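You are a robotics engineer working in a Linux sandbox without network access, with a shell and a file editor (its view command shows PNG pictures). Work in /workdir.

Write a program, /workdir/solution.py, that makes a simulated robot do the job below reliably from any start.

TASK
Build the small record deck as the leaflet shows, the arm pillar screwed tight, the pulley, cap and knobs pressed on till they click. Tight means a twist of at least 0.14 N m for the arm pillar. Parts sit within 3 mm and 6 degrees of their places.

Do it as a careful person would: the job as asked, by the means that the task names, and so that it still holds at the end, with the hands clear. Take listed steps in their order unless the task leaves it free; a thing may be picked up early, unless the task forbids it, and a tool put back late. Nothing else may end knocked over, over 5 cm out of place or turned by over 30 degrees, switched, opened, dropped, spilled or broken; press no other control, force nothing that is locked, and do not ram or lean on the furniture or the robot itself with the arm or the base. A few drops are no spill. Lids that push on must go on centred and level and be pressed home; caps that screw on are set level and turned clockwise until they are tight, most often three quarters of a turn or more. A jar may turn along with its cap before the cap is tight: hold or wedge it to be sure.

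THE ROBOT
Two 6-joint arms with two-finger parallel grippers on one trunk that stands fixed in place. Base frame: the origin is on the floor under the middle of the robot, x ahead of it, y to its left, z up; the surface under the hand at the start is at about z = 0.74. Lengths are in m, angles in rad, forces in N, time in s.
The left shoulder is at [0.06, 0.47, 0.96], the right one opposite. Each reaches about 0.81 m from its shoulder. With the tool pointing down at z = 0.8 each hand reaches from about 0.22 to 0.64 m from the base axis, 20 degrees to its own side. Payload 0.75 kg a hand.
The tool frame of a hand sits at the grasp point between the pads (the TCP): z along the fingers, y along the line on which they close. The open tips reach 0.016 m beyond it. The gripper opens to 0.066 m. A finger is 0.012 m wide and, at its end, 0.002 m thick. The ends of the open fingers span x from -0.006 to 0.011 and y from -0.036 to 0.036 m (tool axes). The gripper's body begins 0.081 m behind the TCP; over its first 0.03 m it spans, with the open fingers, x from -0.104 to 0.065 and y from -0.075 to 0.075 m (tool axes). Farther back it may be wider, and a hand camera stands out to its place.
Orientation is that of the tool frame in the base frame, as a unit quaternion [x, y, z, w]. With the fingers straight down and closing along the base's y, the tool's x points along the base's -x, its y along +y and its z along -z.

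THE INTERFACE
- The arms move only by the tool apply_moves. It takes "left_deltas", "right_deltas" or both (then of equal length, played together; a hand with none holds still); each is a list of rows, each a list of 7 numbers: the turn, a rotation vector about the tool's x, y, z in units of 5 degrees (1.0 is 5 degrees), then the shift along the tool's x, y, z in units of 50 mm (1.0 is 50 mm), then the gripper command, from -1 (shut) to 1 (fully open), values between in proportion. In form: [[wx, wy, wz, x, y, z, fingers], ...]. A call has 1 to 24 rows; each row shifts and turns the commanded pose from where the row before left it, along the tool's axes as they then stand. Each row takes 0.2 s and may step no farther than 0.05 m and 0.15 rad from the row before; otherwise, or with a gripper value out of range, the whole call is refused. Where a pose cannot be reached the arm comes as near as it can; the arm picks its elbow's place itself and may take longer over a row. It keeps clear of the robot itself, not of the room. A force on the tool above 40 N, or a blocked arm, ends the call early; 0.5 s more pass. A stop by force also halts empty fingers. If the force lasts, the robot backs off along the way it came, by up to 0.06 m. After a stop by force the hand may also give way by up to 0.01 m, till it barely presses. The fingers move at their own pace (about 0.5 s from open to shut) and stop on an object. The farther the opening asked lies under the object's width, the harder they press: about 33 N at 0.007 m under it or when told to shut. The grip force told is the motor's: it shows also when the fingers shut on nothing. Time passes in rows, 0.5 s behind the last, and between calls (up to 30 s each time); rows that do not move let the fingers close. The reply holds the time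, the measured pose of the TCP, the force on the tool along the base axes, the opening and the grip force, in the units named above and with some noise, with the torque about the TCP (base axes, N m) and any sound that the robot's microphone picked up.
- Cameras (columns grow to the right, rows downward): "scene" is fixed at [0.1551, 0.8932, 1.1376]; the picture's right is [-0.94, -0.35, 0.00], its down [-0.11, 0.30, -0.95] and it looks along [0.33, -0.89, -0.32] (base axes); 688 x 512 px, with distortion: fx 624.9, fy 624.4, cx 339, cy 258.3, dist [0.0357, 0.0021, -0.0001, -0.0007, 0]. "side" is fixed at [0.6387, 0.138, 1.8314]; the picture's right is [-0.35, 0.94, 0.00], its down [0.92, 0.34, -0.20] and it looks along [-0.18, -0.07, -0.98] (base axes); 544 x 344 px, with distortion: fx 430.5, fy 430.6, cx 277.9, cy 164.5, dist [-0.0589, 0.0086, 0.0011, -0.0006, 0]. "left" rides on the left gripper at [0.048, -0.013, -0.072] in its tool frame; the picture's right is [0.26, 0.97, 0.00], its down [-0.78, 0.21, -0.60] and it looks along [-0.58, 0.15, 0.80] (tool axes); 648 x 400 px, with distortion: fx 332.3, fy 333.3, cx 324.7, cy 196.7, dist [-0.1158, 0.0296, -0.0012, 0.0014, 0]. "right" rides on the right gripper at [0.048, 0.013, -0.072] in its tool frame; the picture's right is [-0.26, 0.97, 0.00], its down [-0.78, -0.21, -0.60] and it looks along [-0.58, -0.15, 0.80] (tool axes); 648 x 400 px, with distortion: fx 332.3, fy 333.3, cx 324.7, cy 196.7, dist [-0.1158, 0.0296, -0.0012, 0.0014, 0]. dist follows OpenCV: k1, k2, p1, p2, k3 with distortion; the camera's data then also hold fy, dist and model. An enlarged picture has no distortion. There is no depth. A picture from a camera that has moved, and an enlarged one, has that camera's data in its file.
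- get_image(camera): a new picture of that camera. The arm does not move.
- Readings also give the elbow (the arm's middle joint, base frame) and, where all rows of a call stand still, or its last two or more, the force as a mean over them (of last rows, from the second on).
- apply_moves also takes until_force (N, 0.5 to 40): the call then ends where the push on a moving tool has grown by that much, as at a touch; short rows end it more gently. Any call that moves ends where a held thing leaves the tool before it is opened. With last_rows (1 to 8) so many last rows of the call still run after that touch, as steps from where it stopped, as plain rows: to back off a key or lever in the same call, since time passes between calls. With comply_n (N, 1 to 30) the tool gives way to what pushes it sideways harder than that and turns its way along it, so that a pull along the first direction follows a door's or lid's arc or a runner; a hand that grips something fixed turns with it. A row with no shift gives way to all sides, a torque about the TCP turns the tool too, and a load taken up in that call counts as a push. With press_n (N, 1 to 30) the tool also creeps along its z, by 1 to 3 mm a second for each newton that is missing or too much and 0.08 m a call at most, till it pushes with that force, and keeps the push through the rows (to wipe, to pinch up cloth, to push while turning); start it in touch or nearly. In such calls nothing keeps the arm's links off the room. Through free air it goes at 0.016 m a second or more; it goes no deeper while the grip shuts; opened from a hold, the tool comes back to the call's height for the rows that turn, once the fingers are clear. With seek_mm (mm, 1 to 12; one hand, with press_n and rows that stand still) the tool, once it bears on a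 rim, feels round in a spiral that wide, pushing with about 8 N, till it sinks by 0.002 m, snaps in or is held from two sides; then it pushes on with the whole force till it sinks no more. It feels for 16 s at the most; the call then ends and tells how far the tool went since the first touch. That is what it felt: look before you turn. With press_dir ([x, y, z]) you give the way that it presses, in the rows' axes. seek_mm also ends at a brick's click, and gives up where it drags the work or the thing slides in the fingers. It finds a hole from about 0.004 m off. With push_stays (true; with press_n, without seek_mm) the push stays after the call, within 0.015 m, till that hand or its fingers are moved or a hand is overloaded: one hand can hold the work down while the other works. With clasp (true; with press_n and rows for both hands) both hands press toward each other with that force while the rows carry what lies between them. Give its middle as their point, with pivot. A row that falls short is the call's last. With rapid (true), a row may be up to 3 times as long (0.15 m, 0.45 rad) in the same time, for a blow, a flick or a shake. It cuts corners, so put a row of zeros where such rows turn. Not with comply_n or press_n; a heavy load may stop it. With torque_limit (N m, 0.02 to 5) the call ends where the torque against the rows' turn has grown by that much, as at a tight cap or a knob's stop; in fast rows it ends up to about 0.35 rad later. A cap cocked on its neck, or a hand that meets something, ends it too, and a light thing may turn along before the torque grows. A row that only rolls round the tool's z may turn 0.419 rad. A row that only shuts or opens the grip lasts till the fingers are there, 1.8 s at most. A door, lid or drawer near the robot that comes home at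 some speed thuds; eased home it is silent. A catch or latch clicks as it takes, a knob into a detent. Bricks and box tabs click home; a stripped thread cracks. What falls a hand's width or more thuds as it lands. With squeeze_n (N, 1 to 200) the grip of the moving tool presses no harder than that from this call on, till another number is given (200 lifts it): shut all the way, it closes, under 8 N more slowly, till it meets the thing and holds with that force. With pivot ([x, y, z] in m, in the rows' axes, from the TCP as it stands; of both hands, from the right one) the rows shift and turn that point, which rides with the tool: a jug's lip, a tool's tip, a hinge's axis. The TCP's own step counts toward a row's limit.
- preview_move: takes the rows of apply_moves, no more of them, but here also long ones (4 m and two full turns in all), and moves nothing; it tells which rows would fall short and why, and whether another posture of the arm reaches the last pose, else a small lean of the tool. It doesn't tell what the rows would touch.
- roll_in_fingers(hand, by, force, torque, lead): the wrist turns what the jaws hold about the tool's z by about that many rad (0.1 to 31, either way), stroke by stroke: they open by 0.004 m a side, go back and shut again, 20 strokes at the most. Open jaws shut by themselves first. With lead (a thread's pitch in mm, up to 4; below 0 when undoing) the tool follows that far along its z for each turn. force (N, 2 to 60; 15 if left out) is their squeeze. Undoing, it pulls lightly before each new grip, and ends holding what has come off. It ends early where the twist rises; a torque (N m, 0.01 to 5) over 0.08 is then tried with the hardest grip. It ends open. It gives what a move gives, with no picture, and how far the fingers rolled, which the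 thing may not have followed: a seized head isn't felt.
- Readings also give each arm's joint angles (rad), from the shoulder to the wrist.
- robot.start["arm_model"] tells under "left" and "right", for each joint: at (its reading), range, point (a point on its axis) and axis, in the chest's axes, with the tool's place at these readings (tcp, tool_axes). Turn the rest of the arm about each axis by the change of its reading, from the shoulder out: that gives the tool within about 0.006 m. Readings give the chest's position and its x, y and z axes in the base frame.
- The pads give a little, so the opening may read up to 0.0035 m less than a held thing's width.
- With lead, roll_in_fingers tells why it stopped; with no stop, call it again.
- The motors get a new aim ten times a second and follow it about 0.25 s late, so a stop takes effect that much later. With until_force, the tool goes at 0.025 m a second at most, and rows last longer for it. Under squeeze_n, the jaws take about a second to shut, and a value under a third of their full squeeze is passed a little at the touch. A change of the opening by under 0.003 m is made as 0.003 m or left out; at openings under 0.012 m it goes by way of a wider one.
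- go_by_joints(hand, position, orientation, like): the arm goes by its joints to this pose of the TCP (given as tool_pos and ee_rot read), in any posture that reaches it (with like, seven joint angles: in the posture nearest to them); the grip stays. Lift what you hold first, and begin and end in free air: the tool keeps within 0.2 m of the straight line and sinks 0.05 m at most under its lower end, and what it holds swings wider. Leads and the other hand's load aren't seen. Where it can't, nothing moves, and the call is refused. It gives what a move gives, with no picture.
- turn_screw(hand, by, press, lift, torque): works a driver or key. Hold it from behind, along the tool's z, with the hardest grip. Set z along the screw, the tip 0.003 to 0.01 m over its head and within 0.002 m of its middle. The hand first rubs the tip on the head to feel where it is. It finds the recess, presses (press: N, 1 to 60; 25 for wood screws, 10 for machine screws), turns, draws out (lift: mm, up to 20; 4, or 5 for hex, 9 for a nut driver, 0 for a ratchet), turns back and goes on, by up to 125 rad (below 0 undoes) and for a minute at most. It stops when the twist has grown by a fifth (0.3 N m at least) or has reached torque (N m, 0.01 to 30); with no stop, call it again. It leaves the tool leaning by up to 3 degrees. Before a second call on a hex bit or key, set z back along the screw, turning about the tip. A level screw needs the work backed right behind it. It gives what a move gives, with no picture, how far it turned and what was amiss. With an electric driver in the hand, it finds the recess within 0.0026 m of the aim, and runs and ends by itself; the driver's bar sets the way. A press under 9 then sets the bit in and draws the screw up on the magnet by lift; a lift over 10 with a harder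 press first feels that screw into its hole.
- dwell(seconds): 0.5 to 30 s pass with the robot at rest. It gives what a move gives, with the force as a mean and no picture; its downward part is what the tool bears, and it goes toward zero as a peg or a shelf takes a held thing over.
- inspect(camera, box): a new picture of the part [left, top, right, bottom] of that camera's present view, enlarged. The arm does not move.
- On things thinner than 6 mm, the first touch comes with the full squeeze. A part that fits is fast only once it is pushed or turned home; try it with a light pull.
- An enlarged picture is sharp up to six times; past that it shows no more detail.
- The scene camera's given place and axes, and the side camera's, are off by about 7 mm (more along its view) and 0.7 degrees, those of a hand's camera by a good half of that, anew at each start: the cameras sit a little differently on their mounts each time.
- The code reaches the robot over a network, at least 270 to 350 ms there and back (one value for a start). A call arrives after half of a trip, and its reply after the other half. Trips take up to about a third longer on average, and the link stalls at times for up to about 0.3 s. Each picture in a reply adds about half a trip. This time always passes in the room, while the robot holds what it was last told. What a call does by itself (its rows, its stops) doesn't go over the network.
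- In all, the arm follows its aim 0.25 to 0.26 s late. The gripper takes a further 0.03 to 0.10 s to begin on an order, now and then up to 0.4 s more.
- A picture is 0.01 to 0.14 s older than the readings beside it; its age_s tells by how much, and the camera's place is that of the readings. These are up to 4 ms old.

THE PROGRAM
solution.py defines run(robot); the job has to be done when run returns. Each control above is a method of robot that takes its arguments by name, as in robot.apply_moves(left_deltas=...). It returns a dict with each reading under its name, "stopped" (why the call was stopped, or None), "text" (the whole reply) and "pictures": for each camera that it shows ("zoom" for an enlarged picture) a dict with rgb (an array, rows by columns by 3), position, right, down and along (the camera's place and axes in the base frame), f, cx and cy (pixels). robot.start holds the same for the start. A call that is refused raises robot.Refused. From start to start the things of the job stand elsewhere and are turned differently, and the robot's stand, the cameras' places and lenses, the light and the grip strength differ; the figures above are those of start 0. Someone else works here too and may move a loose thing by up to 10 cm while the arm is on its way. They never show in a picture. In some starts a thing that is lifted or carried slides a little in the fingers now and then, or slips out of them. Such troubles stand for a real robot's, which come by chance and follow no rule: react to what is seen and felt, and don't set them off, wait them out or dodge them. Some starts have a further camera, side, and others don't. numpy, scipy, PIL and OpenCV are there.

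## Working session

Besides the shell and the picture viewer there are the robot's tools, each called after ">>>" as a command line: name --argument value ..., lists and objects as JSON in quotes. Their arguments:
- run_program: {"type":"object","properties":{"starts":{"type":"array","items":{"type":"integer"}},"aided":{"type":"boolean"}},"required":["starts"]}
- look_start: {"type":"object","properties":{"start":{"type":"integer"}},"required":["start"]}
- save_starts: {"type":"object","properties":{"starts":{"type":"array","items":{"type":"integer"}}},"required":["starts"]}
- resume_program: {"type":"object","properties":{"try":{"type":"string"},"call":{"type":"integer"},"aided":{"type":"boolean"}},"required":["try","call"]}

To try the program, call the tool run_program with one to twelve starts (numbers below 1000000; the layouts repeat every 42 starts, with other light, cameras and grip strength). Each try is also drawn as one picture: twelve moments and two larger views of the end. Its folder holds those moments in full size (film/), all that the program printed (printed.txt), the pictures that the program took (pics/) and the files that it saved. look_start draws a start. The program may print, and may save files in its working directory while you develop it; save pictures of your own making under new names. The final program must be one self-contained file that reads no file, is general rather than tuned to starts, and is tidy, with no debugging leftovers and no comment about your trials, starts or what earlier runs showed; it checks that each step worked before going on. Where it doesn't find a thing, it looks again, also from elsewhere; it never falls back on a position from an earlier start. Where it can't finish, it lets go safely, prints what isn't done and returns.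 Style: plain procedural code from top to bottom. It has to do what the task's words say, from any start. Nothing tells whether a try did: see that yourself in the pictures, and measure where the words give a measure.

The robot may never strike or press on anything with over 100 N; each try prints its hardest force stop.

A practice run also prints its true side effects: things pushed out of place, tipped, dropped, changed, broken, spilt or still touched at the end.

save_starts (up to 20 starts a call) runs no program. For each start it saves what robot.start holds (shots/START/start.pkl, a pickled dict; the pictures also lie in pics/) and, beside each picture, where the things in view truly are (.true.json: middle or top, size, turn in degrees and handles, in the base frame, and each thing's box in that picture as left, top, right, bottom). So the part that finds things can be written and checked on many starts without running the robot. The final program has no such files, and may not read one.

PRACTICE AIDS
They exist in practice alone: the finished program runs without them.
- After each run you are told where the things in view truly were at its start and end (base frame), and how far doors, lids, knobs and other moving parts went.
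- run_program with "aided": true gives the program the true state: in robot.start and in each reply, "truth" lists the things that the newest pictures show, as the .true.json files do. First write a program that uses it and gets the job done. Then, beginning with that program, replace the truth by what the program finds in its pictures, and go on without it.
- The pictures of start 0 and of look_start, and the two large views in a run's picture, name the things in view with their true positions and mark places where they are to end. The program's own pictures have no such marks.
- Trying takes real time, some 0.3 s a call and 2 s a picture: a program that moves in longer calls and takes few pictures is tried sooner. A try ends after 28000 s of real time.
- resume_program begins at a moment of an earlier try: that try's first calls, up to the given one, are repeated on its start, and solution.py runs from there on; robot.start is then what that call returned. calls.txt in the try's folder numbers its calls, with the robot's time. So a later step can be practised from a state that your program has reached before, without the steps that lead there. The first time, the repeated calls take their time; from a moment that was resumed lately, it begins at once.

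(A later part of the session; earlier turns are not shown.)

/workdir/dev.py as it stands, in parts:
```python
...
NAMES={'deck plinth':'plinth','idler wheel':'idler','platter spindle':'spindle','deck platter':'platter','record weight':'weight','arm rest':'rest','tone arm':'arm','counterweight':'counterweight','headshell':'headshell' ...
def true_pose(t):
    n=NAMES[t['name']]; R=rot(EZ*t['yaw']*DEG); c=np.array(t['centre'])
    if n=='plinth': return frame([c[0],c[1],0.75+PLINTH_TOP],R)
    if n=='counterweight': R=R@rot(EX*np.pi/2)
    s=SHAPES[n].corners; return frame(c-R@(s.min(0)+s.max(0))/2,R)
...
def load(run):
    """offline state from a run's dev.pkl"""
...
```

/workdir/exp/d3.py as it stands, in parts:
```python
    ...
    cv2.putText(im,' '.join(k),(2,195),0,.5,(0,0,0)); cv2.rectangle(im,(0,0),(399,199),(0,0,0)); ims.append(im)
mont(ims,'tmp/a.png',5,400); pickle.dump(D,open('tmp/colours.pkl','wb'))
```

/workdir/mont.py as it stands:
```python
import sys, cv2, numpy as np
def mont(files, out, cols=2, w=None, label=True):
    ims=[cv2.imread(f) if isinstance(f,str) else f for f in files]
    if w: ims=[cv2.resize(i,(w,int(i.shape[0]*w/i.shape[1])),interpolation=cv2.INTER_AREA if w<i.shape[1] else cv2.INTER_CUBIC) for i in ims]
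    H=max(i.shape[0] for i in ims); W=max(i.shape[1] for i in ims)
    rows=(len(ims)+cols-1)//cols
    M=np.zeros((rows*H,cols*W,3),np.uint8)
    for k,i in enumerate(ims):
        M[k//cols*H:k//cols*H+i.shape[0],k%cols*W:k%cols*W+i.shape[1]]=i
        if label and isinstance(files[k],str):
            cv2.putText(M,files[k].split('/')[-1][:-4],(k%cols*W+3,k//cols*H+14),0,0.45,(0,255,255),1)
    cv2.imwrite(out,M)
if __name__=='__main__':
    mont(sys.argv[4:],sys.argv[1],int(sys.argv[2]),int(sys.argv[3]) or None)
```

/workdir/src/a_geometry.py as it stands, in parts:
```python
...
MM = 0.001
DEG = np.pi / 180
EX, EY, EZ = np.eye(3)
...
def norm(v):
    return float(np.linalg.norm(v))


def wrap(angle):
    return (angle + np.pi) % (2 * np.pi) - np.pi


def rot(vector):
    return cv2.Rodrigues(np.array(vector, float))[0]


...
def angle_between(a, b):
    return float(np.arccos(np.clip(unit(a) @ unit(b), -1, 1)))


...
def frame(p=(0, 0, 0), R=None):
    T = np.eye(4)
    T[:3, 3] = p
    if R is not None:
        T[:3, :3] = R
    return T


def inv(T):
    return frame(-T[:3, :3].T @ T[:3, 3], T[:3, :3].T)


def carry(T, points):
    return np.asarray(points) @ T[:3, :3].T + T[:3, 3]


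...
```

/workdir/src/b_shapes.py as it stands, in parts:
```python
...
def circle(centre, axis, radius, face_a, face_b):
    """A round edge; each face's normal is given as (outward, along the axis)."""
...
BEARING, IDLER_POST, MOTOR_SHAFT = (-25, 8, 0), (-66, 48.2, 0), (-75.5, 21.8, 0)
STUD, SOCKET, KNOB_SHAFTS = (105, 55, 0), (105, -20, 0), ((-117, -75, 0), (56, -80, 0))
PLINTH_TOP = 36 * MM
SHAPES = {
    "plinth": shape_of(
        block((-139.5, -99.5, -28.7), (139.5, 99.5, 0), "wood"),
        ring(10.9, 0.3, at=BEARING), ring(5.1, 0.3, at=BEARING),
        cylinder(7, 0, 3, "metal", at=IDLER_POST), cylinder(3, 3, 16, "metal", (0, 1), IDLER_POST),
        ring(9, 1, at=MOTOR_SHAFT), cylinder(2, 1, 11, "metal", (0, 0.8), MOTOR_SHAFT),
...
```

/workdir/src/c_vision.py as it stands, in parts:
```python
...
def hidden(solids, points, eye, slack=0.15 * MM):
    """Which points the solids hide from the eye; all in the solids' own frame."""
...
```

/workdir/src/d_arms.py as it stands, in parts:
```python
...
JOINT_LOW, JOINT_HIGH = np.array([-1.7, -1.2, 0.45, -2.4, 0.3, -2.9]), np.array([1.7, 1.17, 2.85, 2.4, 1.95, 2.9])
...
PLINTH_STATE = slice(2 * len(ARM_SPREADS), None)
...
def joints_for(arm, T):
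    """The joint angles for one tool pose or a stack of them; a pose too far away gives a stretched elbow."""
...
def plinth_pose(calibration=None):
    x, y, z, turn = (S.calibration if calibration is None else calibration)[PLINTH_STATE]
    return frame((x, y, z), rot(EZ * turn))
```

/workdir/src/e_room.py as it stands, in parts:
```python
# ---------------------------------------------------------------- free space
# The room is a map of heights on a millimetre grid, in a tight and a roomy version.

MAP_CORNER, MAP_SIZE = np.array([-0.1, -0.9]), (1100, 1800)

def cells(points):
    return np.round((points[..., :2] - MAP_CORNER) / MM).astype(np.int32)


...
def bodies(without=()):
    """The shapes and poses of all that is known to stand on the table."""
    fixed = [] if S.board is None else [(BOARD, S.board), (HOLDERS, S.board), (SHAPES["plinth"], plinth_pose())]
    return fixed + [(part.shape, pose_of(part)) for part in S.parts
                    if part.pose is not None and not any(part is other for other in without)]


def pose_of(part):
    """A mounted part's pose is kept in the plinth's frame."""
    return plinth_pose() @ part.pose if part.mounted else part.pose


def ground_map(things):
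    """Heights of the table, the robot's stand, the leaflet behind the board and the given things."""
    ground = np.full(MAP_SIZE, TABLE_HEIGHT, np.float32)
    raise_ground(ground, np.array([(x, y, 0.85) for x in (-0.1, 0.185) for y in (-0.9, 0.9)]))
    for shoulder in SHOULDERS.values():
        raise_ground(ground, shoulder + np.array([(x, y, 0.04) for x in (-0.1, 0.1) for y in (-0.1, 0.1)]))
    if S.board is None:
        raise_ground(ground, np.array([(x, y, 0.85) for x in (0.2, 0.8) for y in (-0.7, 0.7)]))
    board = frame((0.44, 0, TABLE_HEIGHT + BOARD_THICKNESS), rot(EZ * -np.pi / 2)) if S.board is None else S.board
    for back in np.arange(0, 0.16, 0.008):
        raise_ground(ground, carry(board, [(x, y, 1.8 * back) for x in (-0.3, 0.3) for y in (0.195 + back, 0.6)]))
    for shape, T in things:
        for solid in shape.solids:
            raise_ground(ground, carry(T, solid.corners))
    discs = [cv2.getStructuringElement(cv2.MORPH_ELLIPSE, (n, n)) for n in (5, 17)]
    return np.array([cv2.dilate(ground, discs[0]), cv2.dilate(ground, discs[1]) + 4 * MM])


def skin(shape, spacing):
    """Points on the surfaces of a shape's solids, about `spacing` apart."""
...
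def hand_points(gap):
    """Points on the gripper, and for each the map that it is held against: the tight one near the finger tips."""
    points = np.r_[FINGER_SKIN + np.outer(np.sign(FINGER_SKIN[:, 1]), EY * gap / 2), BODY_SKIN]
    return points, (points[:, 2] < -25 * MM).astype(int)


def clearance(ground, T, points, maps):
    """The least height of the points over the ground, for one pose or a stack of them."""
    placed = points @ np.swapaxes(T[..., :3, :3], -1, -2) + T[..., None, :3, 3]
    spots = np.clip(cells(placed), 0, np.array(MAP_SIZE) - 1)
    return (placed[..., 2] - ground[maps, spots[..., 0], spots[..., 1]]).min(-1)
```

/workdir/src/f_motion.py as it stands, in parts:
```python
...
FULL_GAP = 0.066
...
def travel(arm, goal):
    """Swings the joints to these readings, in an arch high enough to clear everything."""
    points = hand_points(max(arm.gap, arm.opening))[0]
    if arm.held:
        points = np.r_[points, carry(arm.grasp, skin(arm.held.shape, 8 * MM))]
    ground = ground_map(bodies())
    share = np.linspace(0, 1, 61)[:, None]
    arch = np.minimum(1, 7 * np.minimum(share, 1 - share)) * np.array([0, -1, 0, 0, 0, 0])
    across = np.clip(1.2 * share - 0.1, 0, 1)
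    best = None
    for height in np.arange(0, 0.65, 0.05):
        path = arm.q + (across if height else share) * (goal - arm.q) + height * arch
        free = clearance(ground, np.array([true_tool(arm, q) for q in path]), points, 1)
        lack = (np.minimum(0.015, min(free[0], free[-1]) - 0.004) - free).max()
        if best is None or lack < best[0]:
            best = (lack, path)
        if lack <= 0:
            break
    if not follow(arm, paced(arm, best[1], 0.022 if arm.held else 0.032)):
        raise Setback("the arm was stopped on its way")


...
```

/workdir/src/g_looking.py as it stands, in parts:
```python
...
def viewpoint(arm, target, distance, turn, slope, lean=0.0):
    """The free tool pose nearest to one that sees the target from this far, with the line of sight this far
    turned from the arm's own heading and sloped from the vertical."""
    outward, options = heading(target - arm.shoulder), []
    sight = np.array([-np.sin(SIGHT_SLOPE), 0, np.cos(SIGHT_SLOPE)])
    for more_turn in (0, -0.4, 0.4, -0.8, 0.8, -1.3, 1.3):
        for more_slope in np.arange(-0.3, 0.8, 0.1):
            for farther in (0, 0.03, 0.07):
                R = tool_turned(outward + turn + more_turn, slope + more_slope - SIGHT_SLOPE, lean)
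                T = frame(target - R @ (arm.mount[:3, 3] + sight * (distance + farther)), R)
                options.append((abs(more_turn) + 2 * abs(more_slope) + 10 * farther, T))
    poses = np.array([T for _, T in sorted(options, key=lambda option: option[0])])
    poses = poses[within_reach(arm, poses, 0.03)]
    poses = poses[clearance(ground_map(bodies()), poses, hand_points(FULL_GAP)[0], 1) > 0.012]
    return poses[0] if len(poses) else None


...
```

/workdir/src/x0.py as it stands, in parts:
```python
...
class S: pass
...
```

View /workdir/start0/pics/000_scene.png

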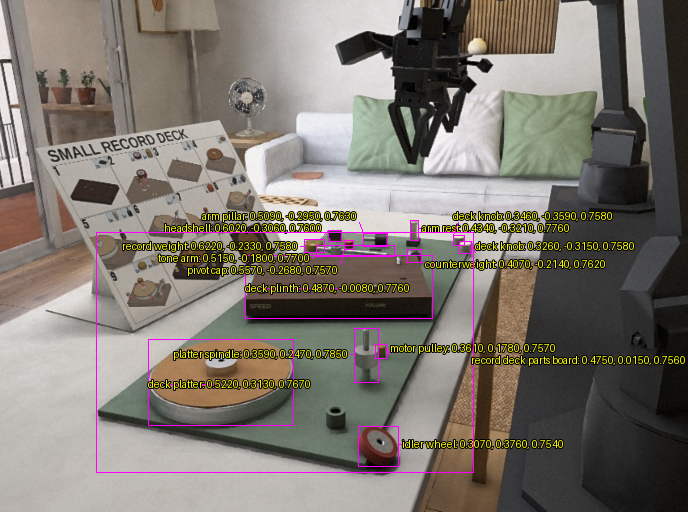

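```bash
cd /workdir; rm -f src/kin0.py.bak; mkdir -p exp/old; mv src/kin0.py src/x0.py exp/old/ 2>/dev/null
cat > src/h_parts.py <<'EOF'


# ---------------------------------------------------------------- the parts, their places and the ways to hold them
# A grip is (middle, closing axis, width) in the part's frame. A grasp is a tool pose in that frame. A stance is a way
# in which the part can lie on level ground.

UPRIGHT, INVERTED, LYING, SIDEWAYS = np.eye(3), rot(EX * np.pi), rot(EX * np.pi / 2), rot(EY * np.pi / 2)
GRASP_TILTS = np.array([0, 10, 18, 25, 32, 38, 42, 45, 48, 54, 65, 78, 90]) * DEG
PAD_POINTS = np.array([(3, 0, 4), (3.3, 0, 8), (3.6, 0, 11)]) * MM
FINGER_ROOM = 12 * MM


def grasps_of(shape, grips):
    grasps = []
    tilts = np.unique(wrap(np.r_[GRASP_TILTS, -GRASP_TILTS, np.pi - GRASP_TILTS, np.pi + GRASP_TILTS]).round(6))
    for middle, closing, width in grips:
        points = hand_points(width * MM + FINGER_ROOM / 2)[0]
        first = -EY if abs(closing[2]) > 0.5 else -EZ
        for tilt in tilts if closing[2] == 0 else [0]:
            along = rot(closing * tilt) @ first
            R = np.c_[np.cross(closing, along), closing, along]
            for shallow, pad in enumerate(PAD_POINTS):
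                T = frame(np.array(middle) * MM - R @ pad, R)
                if not hidden(shape.solids, carry(T, points), T[:3, 3] - 5 * along, -0.7 * MM).any():
                    grasps.append((T, width * MM, 0.06 * shallow ** 1.5))
    poses, widths, costs = (np.array(column) for column in zip(*grasps))
    return SimpleNamespace(poses=poses, widths=widths, costs=costs)


def make_part(name, label, seat, depth, grips, stances, turns=36, two_faced=False, base=None, way=-EZ, mouth=(0, 0, 0),
              fastening=None):
    """`seat` is the part's final pose in the frame of its base (a part's name, or else the plinth). It gets there by
    sliding `depth` millimetres along `way`, `mouth` first. It looks the same after any of `turns` equal turns."""
    shape = SHAPES[name]
    middle = (shape.corners.min(0) + shape.corners.max(0)) / 2
    symmetries = [frame(R=rot(EZ * 2 * np.pi * n / turns)) for n in range(turns)]
    if two_faced:
        symmetries += [T @ frame(2 * middle, INVERTED) for T in symmetries]
    return SimpleNamespace(
        name=name, label=label, shape=shape, middle=middle, skin=skin(shape, 5 * MM), seat=seat, depth=depth * MM,
        radius=np.linalg.norm(shape.corners - middle, axis=1).max(), grasps=grasps_of(shape, grips), stances=stances,
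        symmetries=np.array(symmetries), round=turns > 4, base=base, way=way, mouth=np.array(mouth) * MM,
        fastening=fastening, pose=None, mounted=False)


def seat_at(place, height=0, R=None):
    return frame((np.array(place) + EZ * height) * MM, R)


def round_grips(height, width, length):
    return [((0, 0, height), EY, width)] + [((0, 0, length / 2), way, length) for way in (EZ, -EZ)]


def both_ways(middle, closing, width):
    return [(middle, closing, width), (middle, -closing, width)]


def list_parts():
    """The parts in the leaflet's order."""
    any_way = (UPRIGHT, INVERTED, LYING)
    box_ways = (UPRIGHT, SIDEWAYS, SIDEWAYS.T, INVERTED, LYING, LYING.T)
    hub_grips = [grip for turn in (-40, -20, 0, 20, 40) for grip in both_ways((0, 0, 9), rot(EZ * turn * DEG) @ EX, 22)]
    return [
        make_part("idler", "idler wheel", seat_at(IDLER_POST, 3), 13, round_grips(7.5, 40, 12), (UPRIGHT, LYING),
                  two_faced=True),
        make_part("pulley", "motor pulley", seat_at(MOTOR_SHAFT, 1), 10, round_grips(9, 14, 15), any_way,
                  fastening="click"),
        make_part("spindle", "spindle", seat_at(BEARING, -24), 24, [((0, 0, 34), EY, 28)], (LYING, UPRIGHT)),
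        make_part("platter", "platter", seat_at(BEARING, 2), 28, [((0, 0, 30), EY, 37)], (UPRIGHT,), mouth=(0, 0, 16)),
        make_part("rest", "arm rest", seat_at(SOCKET, -10), 10, [((0, 0, 31), EX, 18), ((0, 0, 31), EY, 12)],
                  (LYING, SIDEWAYS, UPRIGHT), turns=2),
        make_part("pillar", "arm pillar", seat_at(STUD), 14, [((0, 0, 14), EY, 26)], (UPRIGHT, LYING),
                  fastening="screw"),
        make_part("arm", "tone arm", seat_at(STUD, 24), 25, hub_grips, (UPRIGHT, INVERTED), turns=1),
        make_part("cap", "pivot cap", seat_at((0, 0, 16)), 9, round_grips(8, 19, 14), any_way, base="arm",
                  fastening="click"),
        make_part("headshell", "headshell", seat_at((0, -116, -6)), 13, both_ways((0, -3, 14), EX, 16), box_ways,
                  turns=1, base="arm", way=EY, mouth=(0, 15, 14)),
        make_part("counterweight", "counterweight", seat_at((0, 25.5, 8), R=LYING.T), 23.5,
                  [((0, 0, 0), EY, 24), ((0, 0, 0), EZ, 18)], (LYING, UPRIGHT), two_faced=True, base="arm", way=-EY,
                  mouth=(0, 0, -9)),
        make_part("weight", "record weight", seat_at((0, 0, 34)), 10, round_grips(9, 40, 16), any_way, base="platter"),
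        *[make_part("knob", label, seat_at(shaft, 2), 10, round_grips(9, 22, 16), any_way, fastening="click")
          for label, shaft in zip(("speed knob", "volume knob"), KNOB_SHAFTS)]]


def part_named(name):
    return next(part for part in S.parts if part.name == name)


def base_pose(part):
    return plinth_pose() if part.base is None else pose_of(part_named(part.base))


def resting(part, R, place):
    """The part's pose when it lies turned like this with its middle over a place on the ground."""
    return frame(place - np.r_[(R @ part.middle)[:2], (part.shape.corners @ R[2]).min()], R)


def headings(part, stance, count):
    """The stance turned about the vertical, as far as that makes a difference."""
    return [stance] if part.round and abs(stance[2, 2]) > 0.9 else [
        rot(EZ * 2 * np.pi * n / count) @ stance for n in range(count)]
EOF
cat > src/i_planning.py <<'EOF'


# ---------------------------------------------------------------- planning
# A part goes to its seat in one grasp, or by way of put-downs that let it change hands or be turned over.

BACK_OFF, LIFT = 0.035, 0.04


def reach_margin(arm, T):
    q = joints_for(arm, T) - S.calibration[arm.state][:6]
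    return np.minimum(q - JOINT_LOW, JOINT_HIGH - q).min(-1)


def moved(poses, shifts):
    poses = poses.copy()
    poses[..., :3, 3] += shifts
    return poses


def tool_costs(arm, tools, width, ground, run_in):
    """What speaks against each of these tool poses, which the held part reaches by sliding along `run_in`."""
    costs = np.full(len(tools), np.inf)
    live = np.flatnonzero(tools[:, 2, 2] < -0.35)
    backed, before = moved(tools[live], -BACK_OFF * tools[live, :3, 2]), moved(tools[live], -run_in)
    margin = np.min([reach_margin(arm, T) for T in (tools[live], backed, before, moved(before, EZ * 0.02))], axis=0)
    points, maps = hand_points(width + FINGER_ROOM)
    good = margin > 0
    for every in (12, 1):
        free = np.min([clearance(ground, T[good], points[::every], maps[::every])
                       for T in (tools[live], backed, before)], axis=0)
        good[good], free = free > 0.7 * MM, free[free > 0.7 * MM]
    costs[live[good]] = (0.25 * (1 + tools[live[good], 2, 2]) + 4 * np.clip(0.25 - margin[good], 0, None) ** 2
                         + 60 * np.clip(3 * MM - free, 0, None) + 0.02 * np.abs(joints_for(arm, tools[live[good]])[:, 5]))
    return costs


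def grasp_costs(part, pose, ground, run_in=-EZ * LIFT):
    """For each arm and grasp: the least cost of holding the part at this pose, and the tool pose that has it."""
    tools = pose @ part.symmetries @ part.grasps.poses[:, None]
    costs = np.zeros((len(S.arms),) + tools.shape[:2])
    for n, arm in enumerate(S.arms):
        for width in set(part.grasps.widths):
            alike = part.grasps.widths == width
            costs[n, alike] = tool_costs(arm, tools[alike].reshape(-1, 4, 4), width, ground, run_in).reshape(-1, tools.shape[1])
    return costs.min(2), tools[np.arange(len(tools)), costs.argmin(2)]


def free_spots(part, ground):
    """Level places with room for the part, first those that both arms reach best."""
    spots = []
    for height in (S.board[2, 3], plinth_pose()[2, 3]):
        room = cv2.distanceTransform((np.abs(ground[0] - height) < 0.7 * MM).astype(np.uint8), cv2.DIST_L2, 5) * MM
        grid = np.argwhere(room[::8, ::8] > min(part.radius, 0.04) + 0.008) * 8
        spots.append(np.c_[grid * MM + MAP_CORNER, np.full(len(grid), height), np.minimum(room[tuple(grid.T)], 0.07)])
    spots, chosen = np.vstack(spots), []
    distances = np.array([np.linalg.norm(spots[:, :2] - arm.shoulder[:2], axis=1) for arm in S.arms])
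    for unease in [distances.max(0)] * 4 + [np.abs(own - 0.5) for own in distances] * 2:
        unease = unease - 1.5 * spots[:, 3]
        for spot in chosen:
            unease = unease + (np.linalg.norm(spots[:, :3] - spot, axis=1) < 0.05)
        chosen.append(spots[unease.argmin(), :3])
    return chosen


def put_down_poses(part, ground):
    """Poses in which the part may be set down, each with a cost for the risk of its rolling."""
    found = []
    for spot in free_spots(part, ground):
        for stance in part.stances:
            if part.name in ("spindle", "rest") and stance is UPRIGHT:
                continue
            for R in headings(part, stance, 12):
                pose = resting(part, R, spot)
                if clearance(ground, pose, part.skin, 1) > -5 * MM:
                    found.append((pose, 0.3 if part.round and abs(R[2, 2]) < 0.5 else 0.0))
    return found


def run_in(part):
    return base_pose(part)[:3, :3] @ part.way * (part.depth + 0.012)


def plan(part):
    """The first move of the best way to the seat: the arm, the grasp's number, the tool's pose for picking up, and
    the pose in which to put the part down, which is None for its seat. None if there is no way."""
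    ground = ground_map(bodies([part]))
    start, tools = grasp_costs(part, part.pose, ground)
    if not np.isfinite(start).any():
        return None
    ahead = grasp_costs(part, base_pose(part) @ part.seat, ground, run_in(part))[0] * 2
    if not np.isfinite(ahead).any():
        return None
    stop_over = np.full(ahead.shape, -1)
    if (start + ahead + part.grasps.costs).min() > 1.2:
        places = put_down_poses(part, ground)
        costs = [grasp_costs(part, pose, ground)[0] for pose, _ in places]
        for _ in range(4):
            for n, cost in enumerate(costs):
                through = cost + 1 + places[n][1] + (cost + ahead + part.grasps.costs).min()
                stop_over[through < ahead] = n
                ahead = np.minimum(ahead, through)
    total = start + ahead + part.grasps.costs
    best = np.unravel_index(total.argmin(), total.shape)
    if not np.isfinite(total[best]):
        return None
    return SimpleNamespace(arm=S.arms[best[0]], grasp=best[1], tool=tools[best], cost=total[best],
                           stop_over=None if stop_over[best] < 0 else places[stop_over[best]][0])
EOF
cat > exp/pl1.py <<'EOF'
from dev import *
def layout(st,rng):
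    th={}
    for f in glob.glob(f'/workdir/shots/{st}/pics/*.true.json'):
        for t in json.load(open(f))['things']: th[(t['name'],tuple(t['centre']))]=t
    th=list(th.values()); B=[t for t in th if 'board' in t['name']][0]; P=[t for t in th if t['name']=='deck plinth'][0]
    S.board=frame(np.r_[B['centre'][:2],0.75],rot(EZ*B['yaw']*DEG)); S.calibration=S.calibration*0
    S.calibration[PLINTH_STATE]=*P['centre'][:2],0.75+PLINTH_TOP,P['yaw']*DEG
    for p in S.parts: p.pose=None; p.mounted=False
    for t in th:
        n=NAMES.get(t['name'])
        if n in(None,'plinth'): continue
        p=[p for p in S.parts if p.name==n and p.pose is None][0]; T=true_pose(t)
        if t['tilt']:
            c=carry(inv(S.board),t['centre'])
            if t['tilt']>60: R=rot(EZ*rng.uniform(0,6.3))@rot(EX*t['tilt']*DEG)
            else:
                out=S.board[:3,:3]@(EX*np.sign(c[0]) if abs(c[0])-.39>abs(c[1])-.16 else EY*np.sign(c[1])); R=rot(np.cross(EZ,out)*t['tilt']*DEG)@T[:3,:3]
            T=frame(t['centre']-R@p.middle,R)
        p.pose=T
if __name__=='__main__':
    load('012_start2'); t0=time.time(); S.parts=list_parts(); print(time.time()-t0,[len(p.grasps.poses) for p in S.parts])
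    for st in map(int,sys.argv[1:]):
        layout(st,np.random.default_rng(st)); out=[]; t0=time.time()
        for p in S.parts:
            s=''
            for k in range(6):
                if p.pose is None: s+='?'; break
                m=plan(p)
                if m is None:
                    g=ground_map(bodies([p])); s+='FAIL'+('-pick' if not np.isfinite(grasp_costs(p,p.pose,g)[0]).any() else '')+('-seat' if not np.isfinite(grasp_costs(p,base_pose(p)@p.seat,g,run_in(p))[0]).any() else ''); break
                s+='%s%d'%(m.arm.name[0].upper(),round(angle_between(p.grasps.poses[m.grasp][:3,2],-EZ)/DEG))
                if m.stop_over is None: break
                p.pose=m.stop_over
            p.pose=inv(plinth_pose())@base_pose(p)@p.seat; p.mounted=True
            out.append(p.name[:3]+':'+s)
        print(st,'%ds'%(time.time()-t0),*out,flush=True)
EOF
(./py exp/pl1.py 0 1 2 3 4 5 6 7 8 9 > tmp/p0.txt 2>&1 &  ./py exp/pl1.py 10 11 12 13 14 15 16 17 18 19 > tmp/p1.txt 2>&1; wait); cat tmp/p0.txt tmp/p1.txt
```

```text
1.178579330444336 [150, 150, 144, 17, 288, 144, 922, 150, 288, 147, 150, 150, 150]
0 6s idl:L45 pul:L48 spi:L25 pla:L25 res:R0 pil:R38 arm:R10 cap:R0 hea:R0 cou:R90 wei:R25 kno:R0L25 kno:R18
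1 21s idl:L18 pul:R10 spi:L18 pla:L18 res:R54L42 pil:R54L0 arm:R10L25 cap:R48 hea:R0L25 cou:R65 wei:R18 kno:R38 kno:R0L25
2 3s idl:L38 pul:R0 spi:R25 pla:L38 res:R0 pil:R48 arm:R0 cap:R0 hea:R0 cou:R90 wei:R0 kno:R32 kno:R10
3 2s idl:L25 pul:FAIL-pick spi:L25 pla:L18 res:R0 pil:R42 arm:R0 cap:R0 hea:R0 cou:R78 wei:R18 kno:FAIL-pick kno:R0
4 2s idl:L25 pul:L25 spi:L32 pla:L32 res:R0 pil:R10 arm:R10 cap:R10 hea:R0 cou:R65 wei:R25 kno:R32 kno:R25
5 2s idl:L18 pul:FAIL-pick spi:L25 pla:L18 res:R0 pil:R42 arm:R0 cap:R0 hea:R0 cou:R78 wei:R18 kno:L18 kno:R0
6 2s idl:L42 pul:L32 spi:L42 pla:L38 res:R0 pil:R42 arm:R10 cap:R10 hea:R0 cou:R102 wei:R18 kno:R25 kno:R0
7 10s idl:L10 pul:R25 spi:L25 pla:L25 res:R38 pil:R42 arm:R48 cap:R45 hea:R32 cou:R90L102 wei:R10 kno:FAIL-pick kno:R10
8 2s idl:R25 pul:L25 spi:L32 pla:L32 res:R0 pil:R48 arm:R0 cap:R0 hea:R10 cou:R78 wei:R10 kno:R10 kno:R0
9 2s idl:L18 pul:L18 spi:L25 pla:L25 res:R0 pil:R38 arm:R0 cap:R0 hea:R18 cou:R90 wei:R0 kno:FAIL-pick kno:R0
1.1573185920715332 [150, 150, 144, 17, 288, 144, 922, 150, 288, 147, 150, 150, 150]
10 27s idl:L0 pul:FAIL-pick spi:L18 pla:L18 res:R42 pil:R126L42 arm:R0L38L32 cap:R48 hea:FAIL-pick cou:R90L78 wei:R10 kno:R90R32 kno:R18
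11 22s idl:L54R42 pul:FAIL-seat spi:L45 pla:L45 res:R18 pil:R90R42 arm:R18 cap:R0 hea:R10L25 cou:R90 wei:R38 kno:R18L48 kno:R32
12 15s idl:L18 pul:FAIL-pick spi:L18 pla:L10 res:R54L54 pil:R90R38 arm:R10L10 cap:R32 hea:R0L0 cou:R102 wei:R25 kno:R45 kno:L42
13 19s idl:L18 pul:L18 spi:L32 pla:L32 res:R42 pil:R45L45 arm:R48L54 cap:R48 hea:FAIL-seat cou:R90L102 wei:R10 kno:R18 kno:R18
14 2s idl:L18 pul:FAIL-pick spi:L25 pla:L18 res:R10 pil:R48 arm:R18 cap:R18 hea:R0 cou:R115 wei:R32 kno:R45 kno:R0
15 2s idl:L18 pul:FAIL-pick spi:L25 pla:L18 res:R0 pil:R54 arm:R0 cap:R0 hea:R10 cou:R78 wei:R18 kno:L18 kno:R0
16 2s idl:L32 pul:L18 spi:L0 pla:L0 res:R10 pil:R54 arm:R18 cap:R18 hea:R0 cou:R102 wei:R38 kno:R48 kno:R0
17 2s idl:L10 pul:L10 spi:L10 pla:L10 res:R0 pil:R65 arm:R10 cap:R10 hea:R0 cou:R102 wei:R25 kno:R32 kno:R0
18 2s idl:L18 pul:L10 spi:L18 pla:L18 res:R0 pil:R48 arm:R0 cap:R10 hea:R0 cou:R78 wei:R18 kno:R25 kno:R0
19 13s idl:L0R25 pul:R32 spi:L48 pla:L45 res:R0 pil:R54 arm:R10 cap:R0 hea:R0 cou:R78 wei:R18 kno:R10 kno:R10
```

```bash
cd /workdir; cat > exp/pl2.py <<'EOF'
import sys; sys.argv=sys.argv[:1]
exec(open('/workdir/exp/pl1.py').read().split("if __name__")[0])
load('012_start2'); S.parts=list_parts(); ims=[]
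for st,names in [(3,['pulley','knob']),(5,['pulley']),(7,['knob']),(9,['knob']),(10,['pulley','headshell']),(11,['pulley']),(12,['pulley']),(13,['headshell']),(14,['pulley']),(15,['pulley'])]:
    layout(st,np.random.default_rng(st)); g=ground_map(bodies())[0]
    im=cv2.applyColorMap(np.clip((g-0.735)/0.07*255,0,255).astype(np.uint8),cv2.COLORMAP_TURBO)
    for n in names:
        p=part_named(n); c=carry(p.pose,p.middle); cv2.circle(im,tuple(int(v) for v in cells(c)[::-1]),22,(255,255,255),2)
        print(st,n,'board',(carry(inv(S.board),c)*1000).round(),'plinth',(carry(inv(plinth_pose()),c)*1000).round(),'reach',[round(norm((c-a.shoulder)[:2]),2) for a in S.arms],'tilt',round(angle_between(p.pose[:3,2],EZ)/DEG), 'seat reach',[round(norm(((plinth_pose()@p.seat)[:3,3]-a.shoulder)[:2]),2) for a in S.arms])
    im=np.ascontiguousarray(im[300:850,400:1400][::-1,::-1]); cv2.putText(im,str(st),(10,50),0,1.6,(255,255,255),3); ims.append(im)
mont(ims,'tmp/a.png',3,600)
EOF
./py exp/pl2.py
```

```text
3 pulley board [ -59. -170.   -3.] plinth [ -59. -160.  -39.] reach [0.51, 0.55] tilt 87 seat reach [0.61, 0.66]
3 knob board [ 35. 115.   8.] plinth [ 35. 125. -28.] reach [0.76, 0.66] tilt 0 seat reach [0.51, 0.64]
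5 pulley board [ 45. 137.   7.] plinth [ 45. 147. -29.] reach [0.78, 0.67] tilt 0 seat reach [0.61, 0.66]
7 knob board [ 351. -171.    1.] plinth [-167. -353.  -35.] reach [0.89, 0.25] tilt 86 seat reach [0.66, 0.47]
9 knob board [ -3. 180.   1.] plinth [ -3. 190. -35.] reach [0.78, 0.67] tilt 86 seat reach [0.52, 0.57]
10 pulley board [ -63. -168.   -3.] plinth [-182.   48.  -39.] reach [0.51, 0.55] tilt 90 seat reach [0.59, 0.59]
10 headshell board [322. -17.  10.] plinth [ -45. -342.  -26.] reach [0.92, 0.41] tilt 0 seat reach [0.75, 0.55]
11 pulley board [-155.   51.    7.] plinth [ -37. -181.  -29.] reach [0.6, 0.82] tilt 0 seat reach [0.77, 0.73]
12 pulley board [  29. -167.   -3.] plinth [ 44. 170. -39.] reach [0.5, 0.56] tilt 0 seat reach [0.65, 0.62]
13 headshell board [324. 156.  10.] plinth [ 105. -319.  -26.] reach [1.01, 0.58] tilt 0 seat reach [0.78, 0.55]
14 pulley board [  66. -168.   -3.] plinth [  66. -158.  -39.] reach [0.6, 0.51] tilt 0 seat reach [0.61, 0.73]
15 pulley board [ 157. -169.   -3.] plinth [ 157. -159.  -39.] reach [0.71, 0.37] tilt 87 seat reach [0.61, 0.66]
```

View /workdir/tmp/a.png

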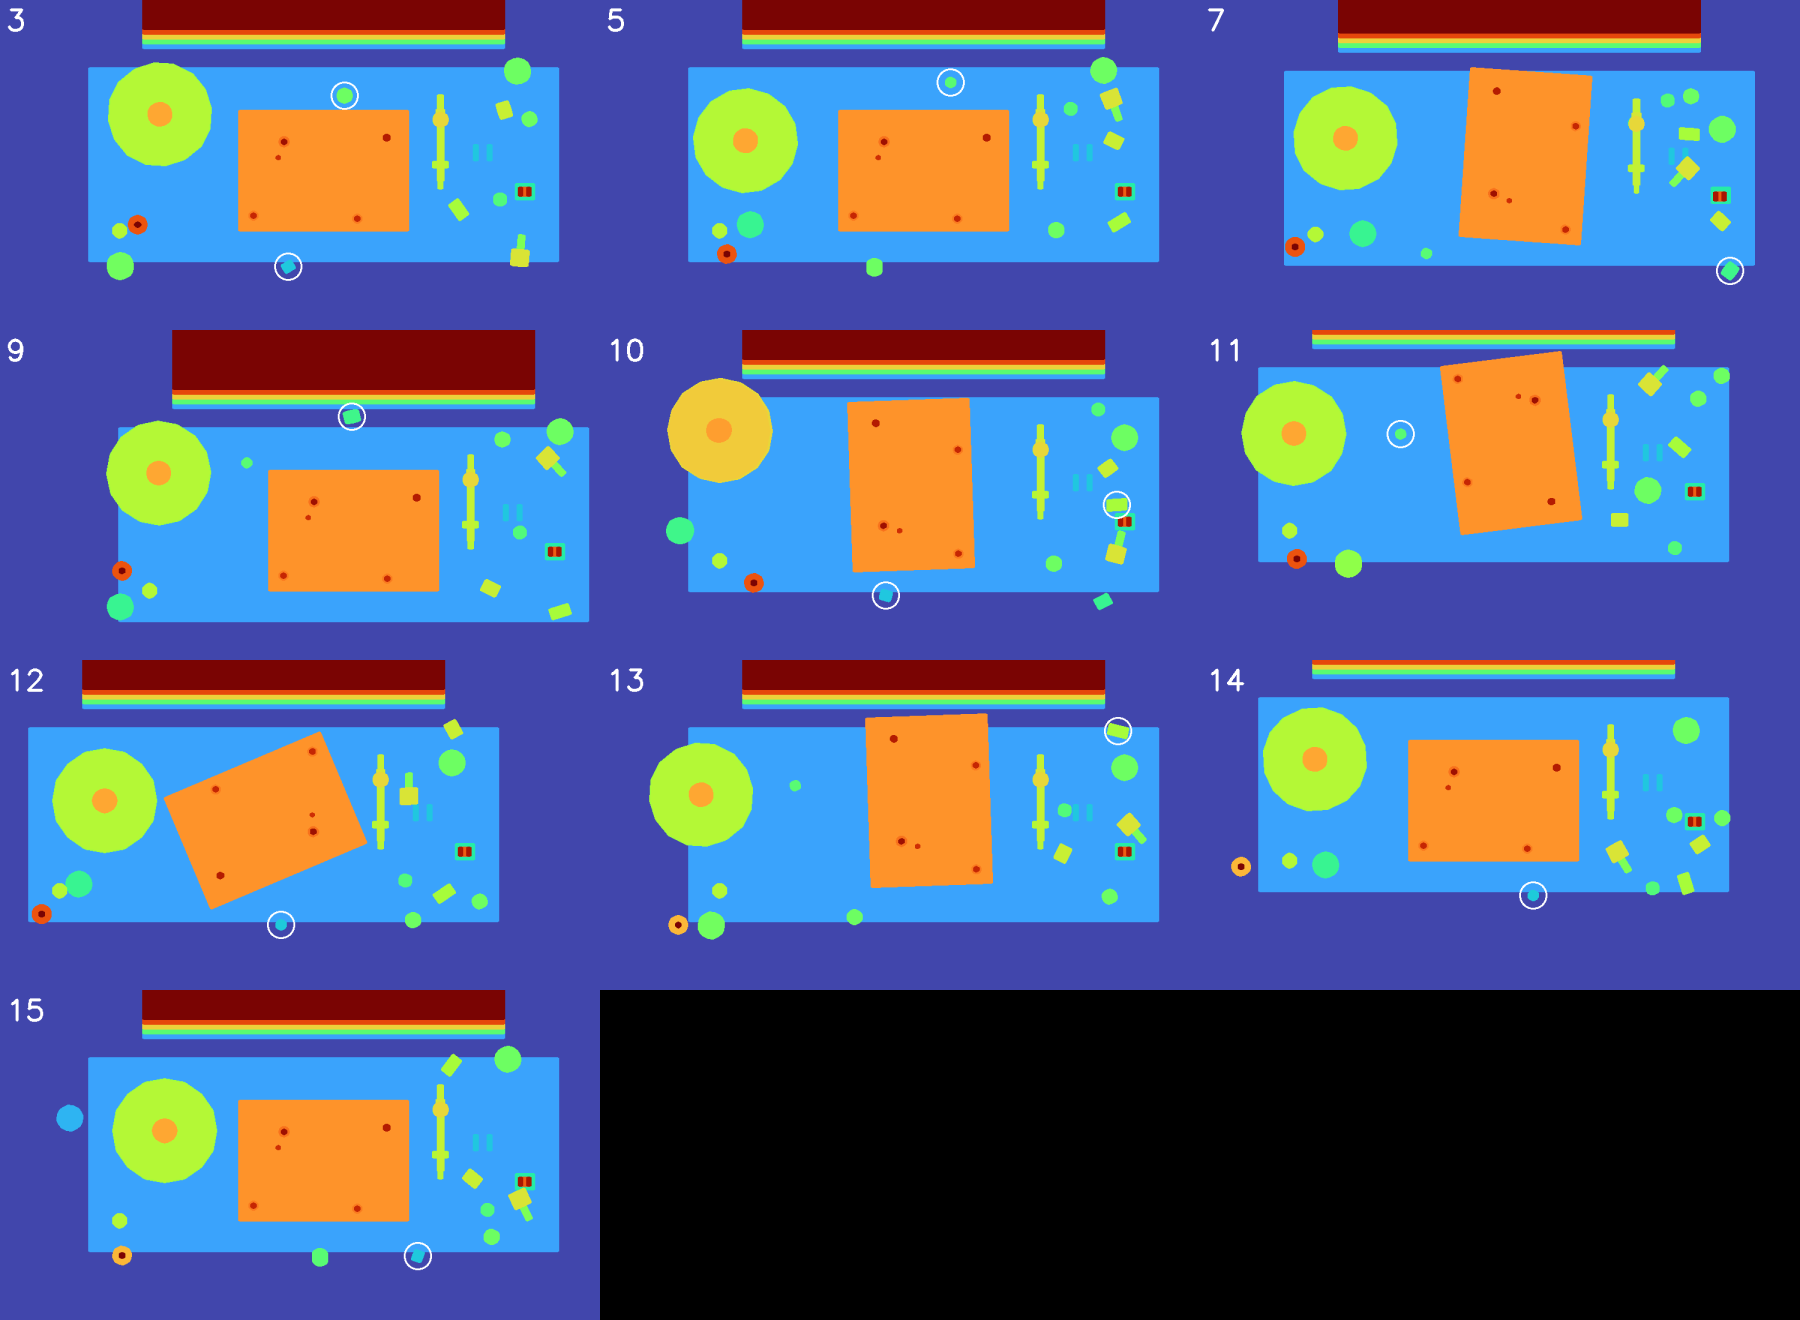

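```bash
cd /workdir; python3 - <<'EOF'
import re
p='src/e_room.py'; s=open(p).read()
s=s.replace('''# The room is a map of heights on a millimetre grid, in a tight and a roomy version.

''','''# The room is a map of heights on a millimetre grid, in three versions with growing margins round the things.

EXACT, TIGHT, ROOMY = 0, 1, 2
''')
s=s.replace("return np.array([cv2.dilate(ground, discs[0]),","return np.array([ground, cv2.dilate(ground, discs[0]),")
s=s.replace('''and for each the map that it is held against: the tight one near the finger tips."""''','''and for each the least map that it must clear: the exact one near the finger tips."""''')
s=s.replace("return points, (points[:, 2] < -25 * MM).astype(int)","return points, np.where(points[:, 2] < -25 * MM, TIGHT, EXACT)")
s=s.replace("(x, y, 1.8 * back) for x in (-0.3, 0.3) for y in (0.195 + back, 0.6)","(x, y, 1.8 * back - 0.008) for x in (-0.3, 0.3) for y in (0.195 + back, 0.6)")
open(p,'w').write(s)
p='src/f_motion.py'; s=open(p).read()
s=s.replace("for q in path]), points, 1)","for q in path]), points, ROOMY)")
open(p,'w').write(s)
p='src/g_looking.py'; s=open(p).read()
s=s.replace("hand_points(FULL_GAP)[0], 1)","hand_points(FULL_GAP)[0], ROOMY)")
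open(p,'w').write(s)
p='src/h_parts.py'; s=open(p).read()
a=s.index('        make_part("idler"'); b=s.index('        make_part("pulley"'); c=s.index('        make_part("spindle"')
s=s[:a]+s[b:c]+s[a:b]+s[c:]
open(p,'w').write(s)
EOF
cat > src/i_planning.py <<'EOF'


# ---------------------------------------------------------------- planning
# A part goes to its seat in one grasp, or by way of put-downs that let it change hands or be turned over.

BACK_OFF, LIFT = 0.035, 0.04
FAIR_COST = 1.2


def list_liberties():
    """Ways of bending a grasp in a tight place, the mildest first: (cost, change of the tool's pose, finger room)."""
    pad = frame(PAD_POINTS[1])
    turns = [(0, np.zeros(3))] + [(angle / 12, axis * angle * side * DEG) for side in (-1, 1)
                                  for axis, angle in ((EX, 10), (EZ, 14), (EX, 18), (EX, 26))]
    return sorted([(cost + 0.2 * abs(aside) + 0.2 * back + 0.05 * (12 - room),
                    frame((aside * MM, 0, -back * MM)) @ pad @ frame(R=rot(turn)) @ inv(pad), room * MM)
                   for cost, turn in turns for aside in (0, -2.5, 2.5) for back in (0, 2.5) for room in (12, 6)],
                  key=lambda liberty: liberty[0])


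LIBERTIES = list_liberties()


def reach_margin(arm, T):
    q = joints_for(arm, T) - S.calibration[arm.state][:6]
    return np.minimum(q - JOINT_LOW, JOINT_HIGH - q).min(-1)


def moved(poses, shifts):
    poses = poses.copy()
    poses[..., :3, 3] += shifts
    return poses


def tool_costs(arm, tools, gap, ground, run_in):
    """What speaks against each of these tool poses, which the held part reaches by sliding along `run_in`."""
    costs, live = np.full(len(tools), np.inf), np.flatnonzero(tools[:, 2, 2] < -0.35)
    stages = np.array([tools[live], moved(tools[live], -BACK_OFF * tools[live, :3, 2]), moved(tools[live], -run_in)])
    margin = np.minimum(reach_margin(arm, stages).min(0), reach_margin(arm, moved(stages[2], EZ * 0.01)))
    points, maps = hand_points(gap)
    good = margin > 0
    for every in (12, 1):
        good[good] = clearance(ground, stages[:, good], points[::every], maps[::every]).min(0) > 0.3 * MM
    free = clearance(ground, stages[:, good], points, maps + 1).min(0)
    costs[live[good]] = (0.25 * (1 + stages[0, good, 2, 2]) + 4 * np.clip(0.25 - margin[good], 0, None) ** 2
                         + np.interp(free, np.array([-20, -2, 0, 3]) * MM, (1.0, 0.6, 0.2, 0))
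                         + 0.02 * np.abs(joints_for(arm, stages[0, good])[:, 5]))
    return costs


def grasp_costs(part, grasps, pose, ground, run_in=-EZ * LIFT, liberty=LIBERTIES[0]):
    """For each arm and grasp: the least cost of holding the part at this pose, and the tool pose that has it."""
    tools = pose @ part.symmetries @ (grasps.poses @ liberty[1])[:, None]
    costs = np.zeros((len(S.arms),) + tools.shape[:2])
    for n, arm in enumerate(S.arms):
        for width in set(grasps.widths):
            alike = tools[grasps.widths == width]
            costs[n, grasps.widths == width] = tool_costs(
                arm, alike.reshape(-1, 4, 4), width + liberty[2], ground, run_in).reshape(alike.shape[:2])
    return costs.min(2) + liberty[0], tools[np.arange(len(tools)), costs.argmin(2)]


def seat_costs(part, grasps, ground):
    run_in = base_pose(part)[:3, :3] @ part.way * (part.depth + 0.008)
    costs, tools = grasp_costs(part, grasps, base_pose(part) @ part.seat, ground, run_in)
    return 2 * costs, tools


def free_spots(part, ground):
    """Level places with room for the part, first those that both arms reach best."""
    spots = []
    for height in (S.board[2, 3], plinth_pose()[2, 3]):
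        room = cv2.distanceTransform((np.abs(ground[EXACT] - height) < 0.7 * MM).astype(np.uint8), cv2.DIST_L2, 5) * MM
        grid = np.argwhere(room[::8, ::8] > min(part.radius, 0.04) + 0.008) * 8
        spots.append(np.c_[grid * MM + MAP_CORNER, np.full(len(grid), height), np.minimum(room[tuple(grid.T)], 0.07)])
    spots, chosen = np.vstack(spots), []
    distances = np.array([np.linalg.norm(spots[:, :2] - arm.shoulder[:2], axis=1) for arm in S.arms])
    for unease in [distances.max(0)] * 4 + [np.abs(own - 0.5) for own in distances] * 2:
        unease = unease - 1.5 * spots[:, 3]
        for spot in chosen:
            unease = unease + (np.linalg.norm(spots[:, :3] - spot, axis=1) < 0.05)
        chosen.append(spots[unease.argmin(), :3])
    return chosen


def stop_overs(part, ground):
    """The poses in which the part may be set down, each with the cost of getting from there to the seat, and that
    cost for each arm and grasp with the part in the hand."""
    places = []
    for spot in free_spots(part, ground):
        for stance in part.stances:
            for R in headings(part, stance, 12) if stance is not UPRIGHT or part.stands else []:
                pose = resting(part, R, spot)
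                if clearance(ground, pose, part.skin, ROOMY) > -5 * MM:
                    places.append(SimpleNamespace(pose=pose, risk=1.3 if part.round and abs(R[2, 2]) < 0.5 else 1.0,
                                                  costs=grasp_costs(part, part.grasps, pose, ground)[0]))
    ahead = seat_costs(part, part.grasps, ground)[0]
    for _ in range(4):
        for place in places:
            place.ahead = place.risk + (place.costs + ahead + part.grasps.costs).min()
            ahead = np.minimum(ahead, place.costs + place.ahead)
    return places, ahead


def plan_pick(part):
    """The arm, tool pose and grasp with which the best way to the seat begins; None if there is no way."""
    ground = ground_map(bodies([part]))
    ahead, places, best = seat_costs(part, part.grasps, ground)[0], None, None
    if not np.isfinite(ahead).any():
        return None
    for liberty in LIBERTIES:
        start, tools = grasp_costs(part, part.grasps, part.pose, ground, liberty=liberty)
        start = start + part.grasps.costs + part.mishaps
        if places is None and (start + ahead).min() > FAIR_COST:
            places, ahead = stop_overs(part, ground)
        n, grasp = np.unravel_index((start + ahead).argmin(), ahead.shape)
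        if (start + ahead)[n, grasp] < (best.cost if best else np.inf):
            best = SimpleNamespace(arm=S.arms[n], tool=tools[n, grasp], grasp=grasp, width=part.grasps.widths[grasp],
                                   room=liberty[2], cost=(start + ahead)[n, grasp], own_cost=start[n, grasp], places=places)
        if best and best.own_cost < liberty[0] + 0.6:
            break
    return best


def plan_place(arm, places):
    """Where the held part goes next: the tool's pose, and whether that is at the part's seat. None if nowhere."""
    part, n, ground = arm.held, S.arms.index(arm), ground_map(bodies())
    grasps = SimpleNamespace(poses=inv(arm.grasp)[None], widths=np.array([arm.gap]))
    costs, tools = seat_costs(part, grasps, ground)
    options = [(costs[n, 0], tools[n, 0], True)]
    if costs[n, 0] > FAIR_COST:
        for place in places or stop_overs(part, ground)[0]:
            costs, tools = grasp_costs(part, grasps, place.pose, ground)
            options.append((costs[n, 0] + min(place.ahead, 20), tools[n, 0], False))
    cost, tool, final = min(options, key=lambda option: option[0])
    return (tool, final) if np.isfinite(cost) else None
EOF
python3 - <<'EOF'
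p='/workdir/src/h_parts.py'; s=open(p).read()
s=s.replace("fastening=fastening, pose=None, mounted=False)","fastening=fastening, stands=name not in (\"spindle\", \"rest\"), mishaps=0, pose=None, mounted=False)")
open(p,'w').write(s)
p='/workdir/exp/pl1.py'; s=open(p).read()
s=s.replace('''            if t['tilt']>60: R=rot(EZ*rng.uniform(0,6.3))@rot(EX*t['tilt']*DEG)
''','''            if t['tilt']>60 and n=='pillar': R=rot(EZ*rng.uniform(0,6.3))@rot(EX*t['tilt']*DEG)
''')
s=s[:s.index("if __name__")]+'''if __name__=='__main__':
    load('012_start2'); t0=time.time(); S.parts=list_parts()
    for st in map(int,sys.argv[1:]):
        layout(st,np.random.default_rng(st)); out=[]; t0=time.time()
        for p in S.parts:
            s=''
            for k in range(6):
                if p.pose is None: s+='?'; break
                m=plan_pick(p)
                if m is None:
                    g=ground_map(bodies([p])); s+='FAIL'+('-seat' if not np.isfinite(seat_costs(p,p.grasps,g)[0]).any() else ''); break
                s+='%s%d'%(m.arm.name[0].upper(),round(angle_between(p.grasps.poses[m.grasp][:3,2],-EZ)/DEG))+('(%.1f)'%m.own_cost if m.own_cost>0.6 else '')
                a=m.arm; a.held=p; a.grasp=inv(p.grasps.poses[m.grasp]); a.gap=m.width; p.pose=None
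                r=plan_place(a,m.places); a.held=None
                if r is None: s+='NOPLACE'; break
                if r[1]: break
                p.pose=r[0]@a.grasp
            p.pose=inv(plinth_pose())@base_pose(p)@p.seat; p.mounted=True
            out.append(p.name[:3]+':'+s)
        print(st,'%ds'%(time.time()-t0),*out,flush=True)
'''
open(p,'w').write(s)
EOF
(./py exp/pl1.py 0 1 2 3 4 5 6 7 8 9 > tmp/p0.txt 2>&1 &  ./py exp/pl1.py 10 11 12 13 14 15 16 17 18 19 > tmp/p1.txt 2>&1; wait); cat tmp/p0.txt tmp/p1.txt
```

```text
0 11s pul:L38 idl:L45 spi:L25 pla:L25 res:R0 pil:R38 arm:R10 cap:R0 hea:R0 cou:R90 wei:R25 kno:R0L25 kno:R18
1 31s pul:R10 idl:L18 spi:L18 pla:L18 res:R54L42 pil:R45 arm:R10L38 cap:R45 hea:R0L25 cou:R65 wei:R18 kno:R38 kno:R0L25
2 6s pul:R0 idl:L38 spi:R25 pla:L38 res:R0 pil:R48 arm:R0 cap:R0 hea:R0 cou:R90 wei:R0 kno:R32 kno:R10
3 18s pul:L90L65 idl:L25 spi:L25 pla:L18 res:R0 pil:R38 arm:R0 cap:R0 hea:R0 cou:R78 wei:R10 kno:FAIL kno:R0
4 4s pul:L25 idl:L32 spi:L32 pla:L32 res:R0 pil:R10 arm:R10 cap:R10 hea:R0 cou:R65 wei:R25 kno:R32 kno:R25
5 9s pul:R25(1.1) idl:L18 spi:L25 pla:L18 res:R0 pil:R42 arm:R0 cap:R0 hea:R0 cou:R78 wei:R18 kno:L18 kno:R0
6 4s pul:L32 idl:L42 spi:L42 pla:L38 res:R0 pil:R42 arm:R10 cap:R10 hea:R0 cou:R102 wei:R18 kno:R25 kno:R0
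7 24s pul:L10 idl:L10 spi:L25 pla:L25 res:R38 pil:R42 arm:R48 cap:R42 hea:R32 cou:R90L102 wei:R10 kno:R90R32 kno:R10
8 5s pul:L25 idl:R25 spi:L32 pla:L32 res:R0 pil:R48 arm:R0 cap:R0 hea:R10 cou:R78 wei:R10 kno:R10 kno:R0
9 13s pul:L18 idl:L18 spi:L25 pla:L25 res:R0 pil:R38 arm:R0 cap:R0 hea:R18 cou:R90 wei:R0 kno:R102(0.9)R38 kno:R0
10 58s pul:L78R65 idl:L10 spi:L18 pla:L18 res:R42 pil:R32L38 arm:R0R32L32 cap:R48 hea:R48 cou:R90L78 wei:R10 kno:R90R38 kno:R18
11 42s pul:L10R54 idl:L54R42 spi:L45 pla:L45 res:R18 pil:R90R38 arm:R18 cap:R0 hea:R10L18 cou:R90 wei:R38 kno:R18L48 kno:R32
12 32s pul:R18(1.3) idl:L18 spi:L18 pla:L10 res:R54L54 pil:R90R38 arm:R10L0 cap:R32 hea:R0L0 cou:R102 wei:R25 kno:R45 kno:L42
13 29s pul:L18 idl:L18 spi:L32 pla:L32 res:R42 pil:R48L45 arm:R45L54 cap:R48 hea:FAIL-seat cou:R90L102 wei:R10 kno:R18 kno:R18
14 9s pul:L48(0.9) idl:L25 spi:L25 pla:L18 res:R10 pil:R48 arm:R18 cap:R18 hea:R0 cou:R115 wei:R32 kno:R45 kno:R0
15 10s pul:R78L65 idl:L18 spi:L25 pla:L18 res:R0 pil:R42 arm:R0 cap:R0 hea:R10 cou:R78 wei:R10 kno:L18 kno:R0
16 4s pul:L18 idl:L32 spi:L0 pla:L0 res:R10 pil:R54 arm:R18 cap:R18 hea:R0 cou:R102 wei:R38 kno:R48 kno:R0
17 5s pul:L10 idl:L10 spi:L10 pla:L10 res:R0 pil:R65 arm:R10 cap:R10 hea:R0 cou:R78 wei:R25 kno:R32 kno:R0
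18 5s pul:L10 idl:L18 spi:L18 pla:L18 res:R0 pil:R48 arm:R0 cap:R10 hea:R0 cou:R78 wei:R18 kno:R25 kno:R0
19 4s pul:R25 idl:L48 spi:L48 pla:L45 res:R0 pil:R54 arm:R10 cap:R0 hea:R0 cou:R78 wei:R18 kno:R10 kno:R10
```

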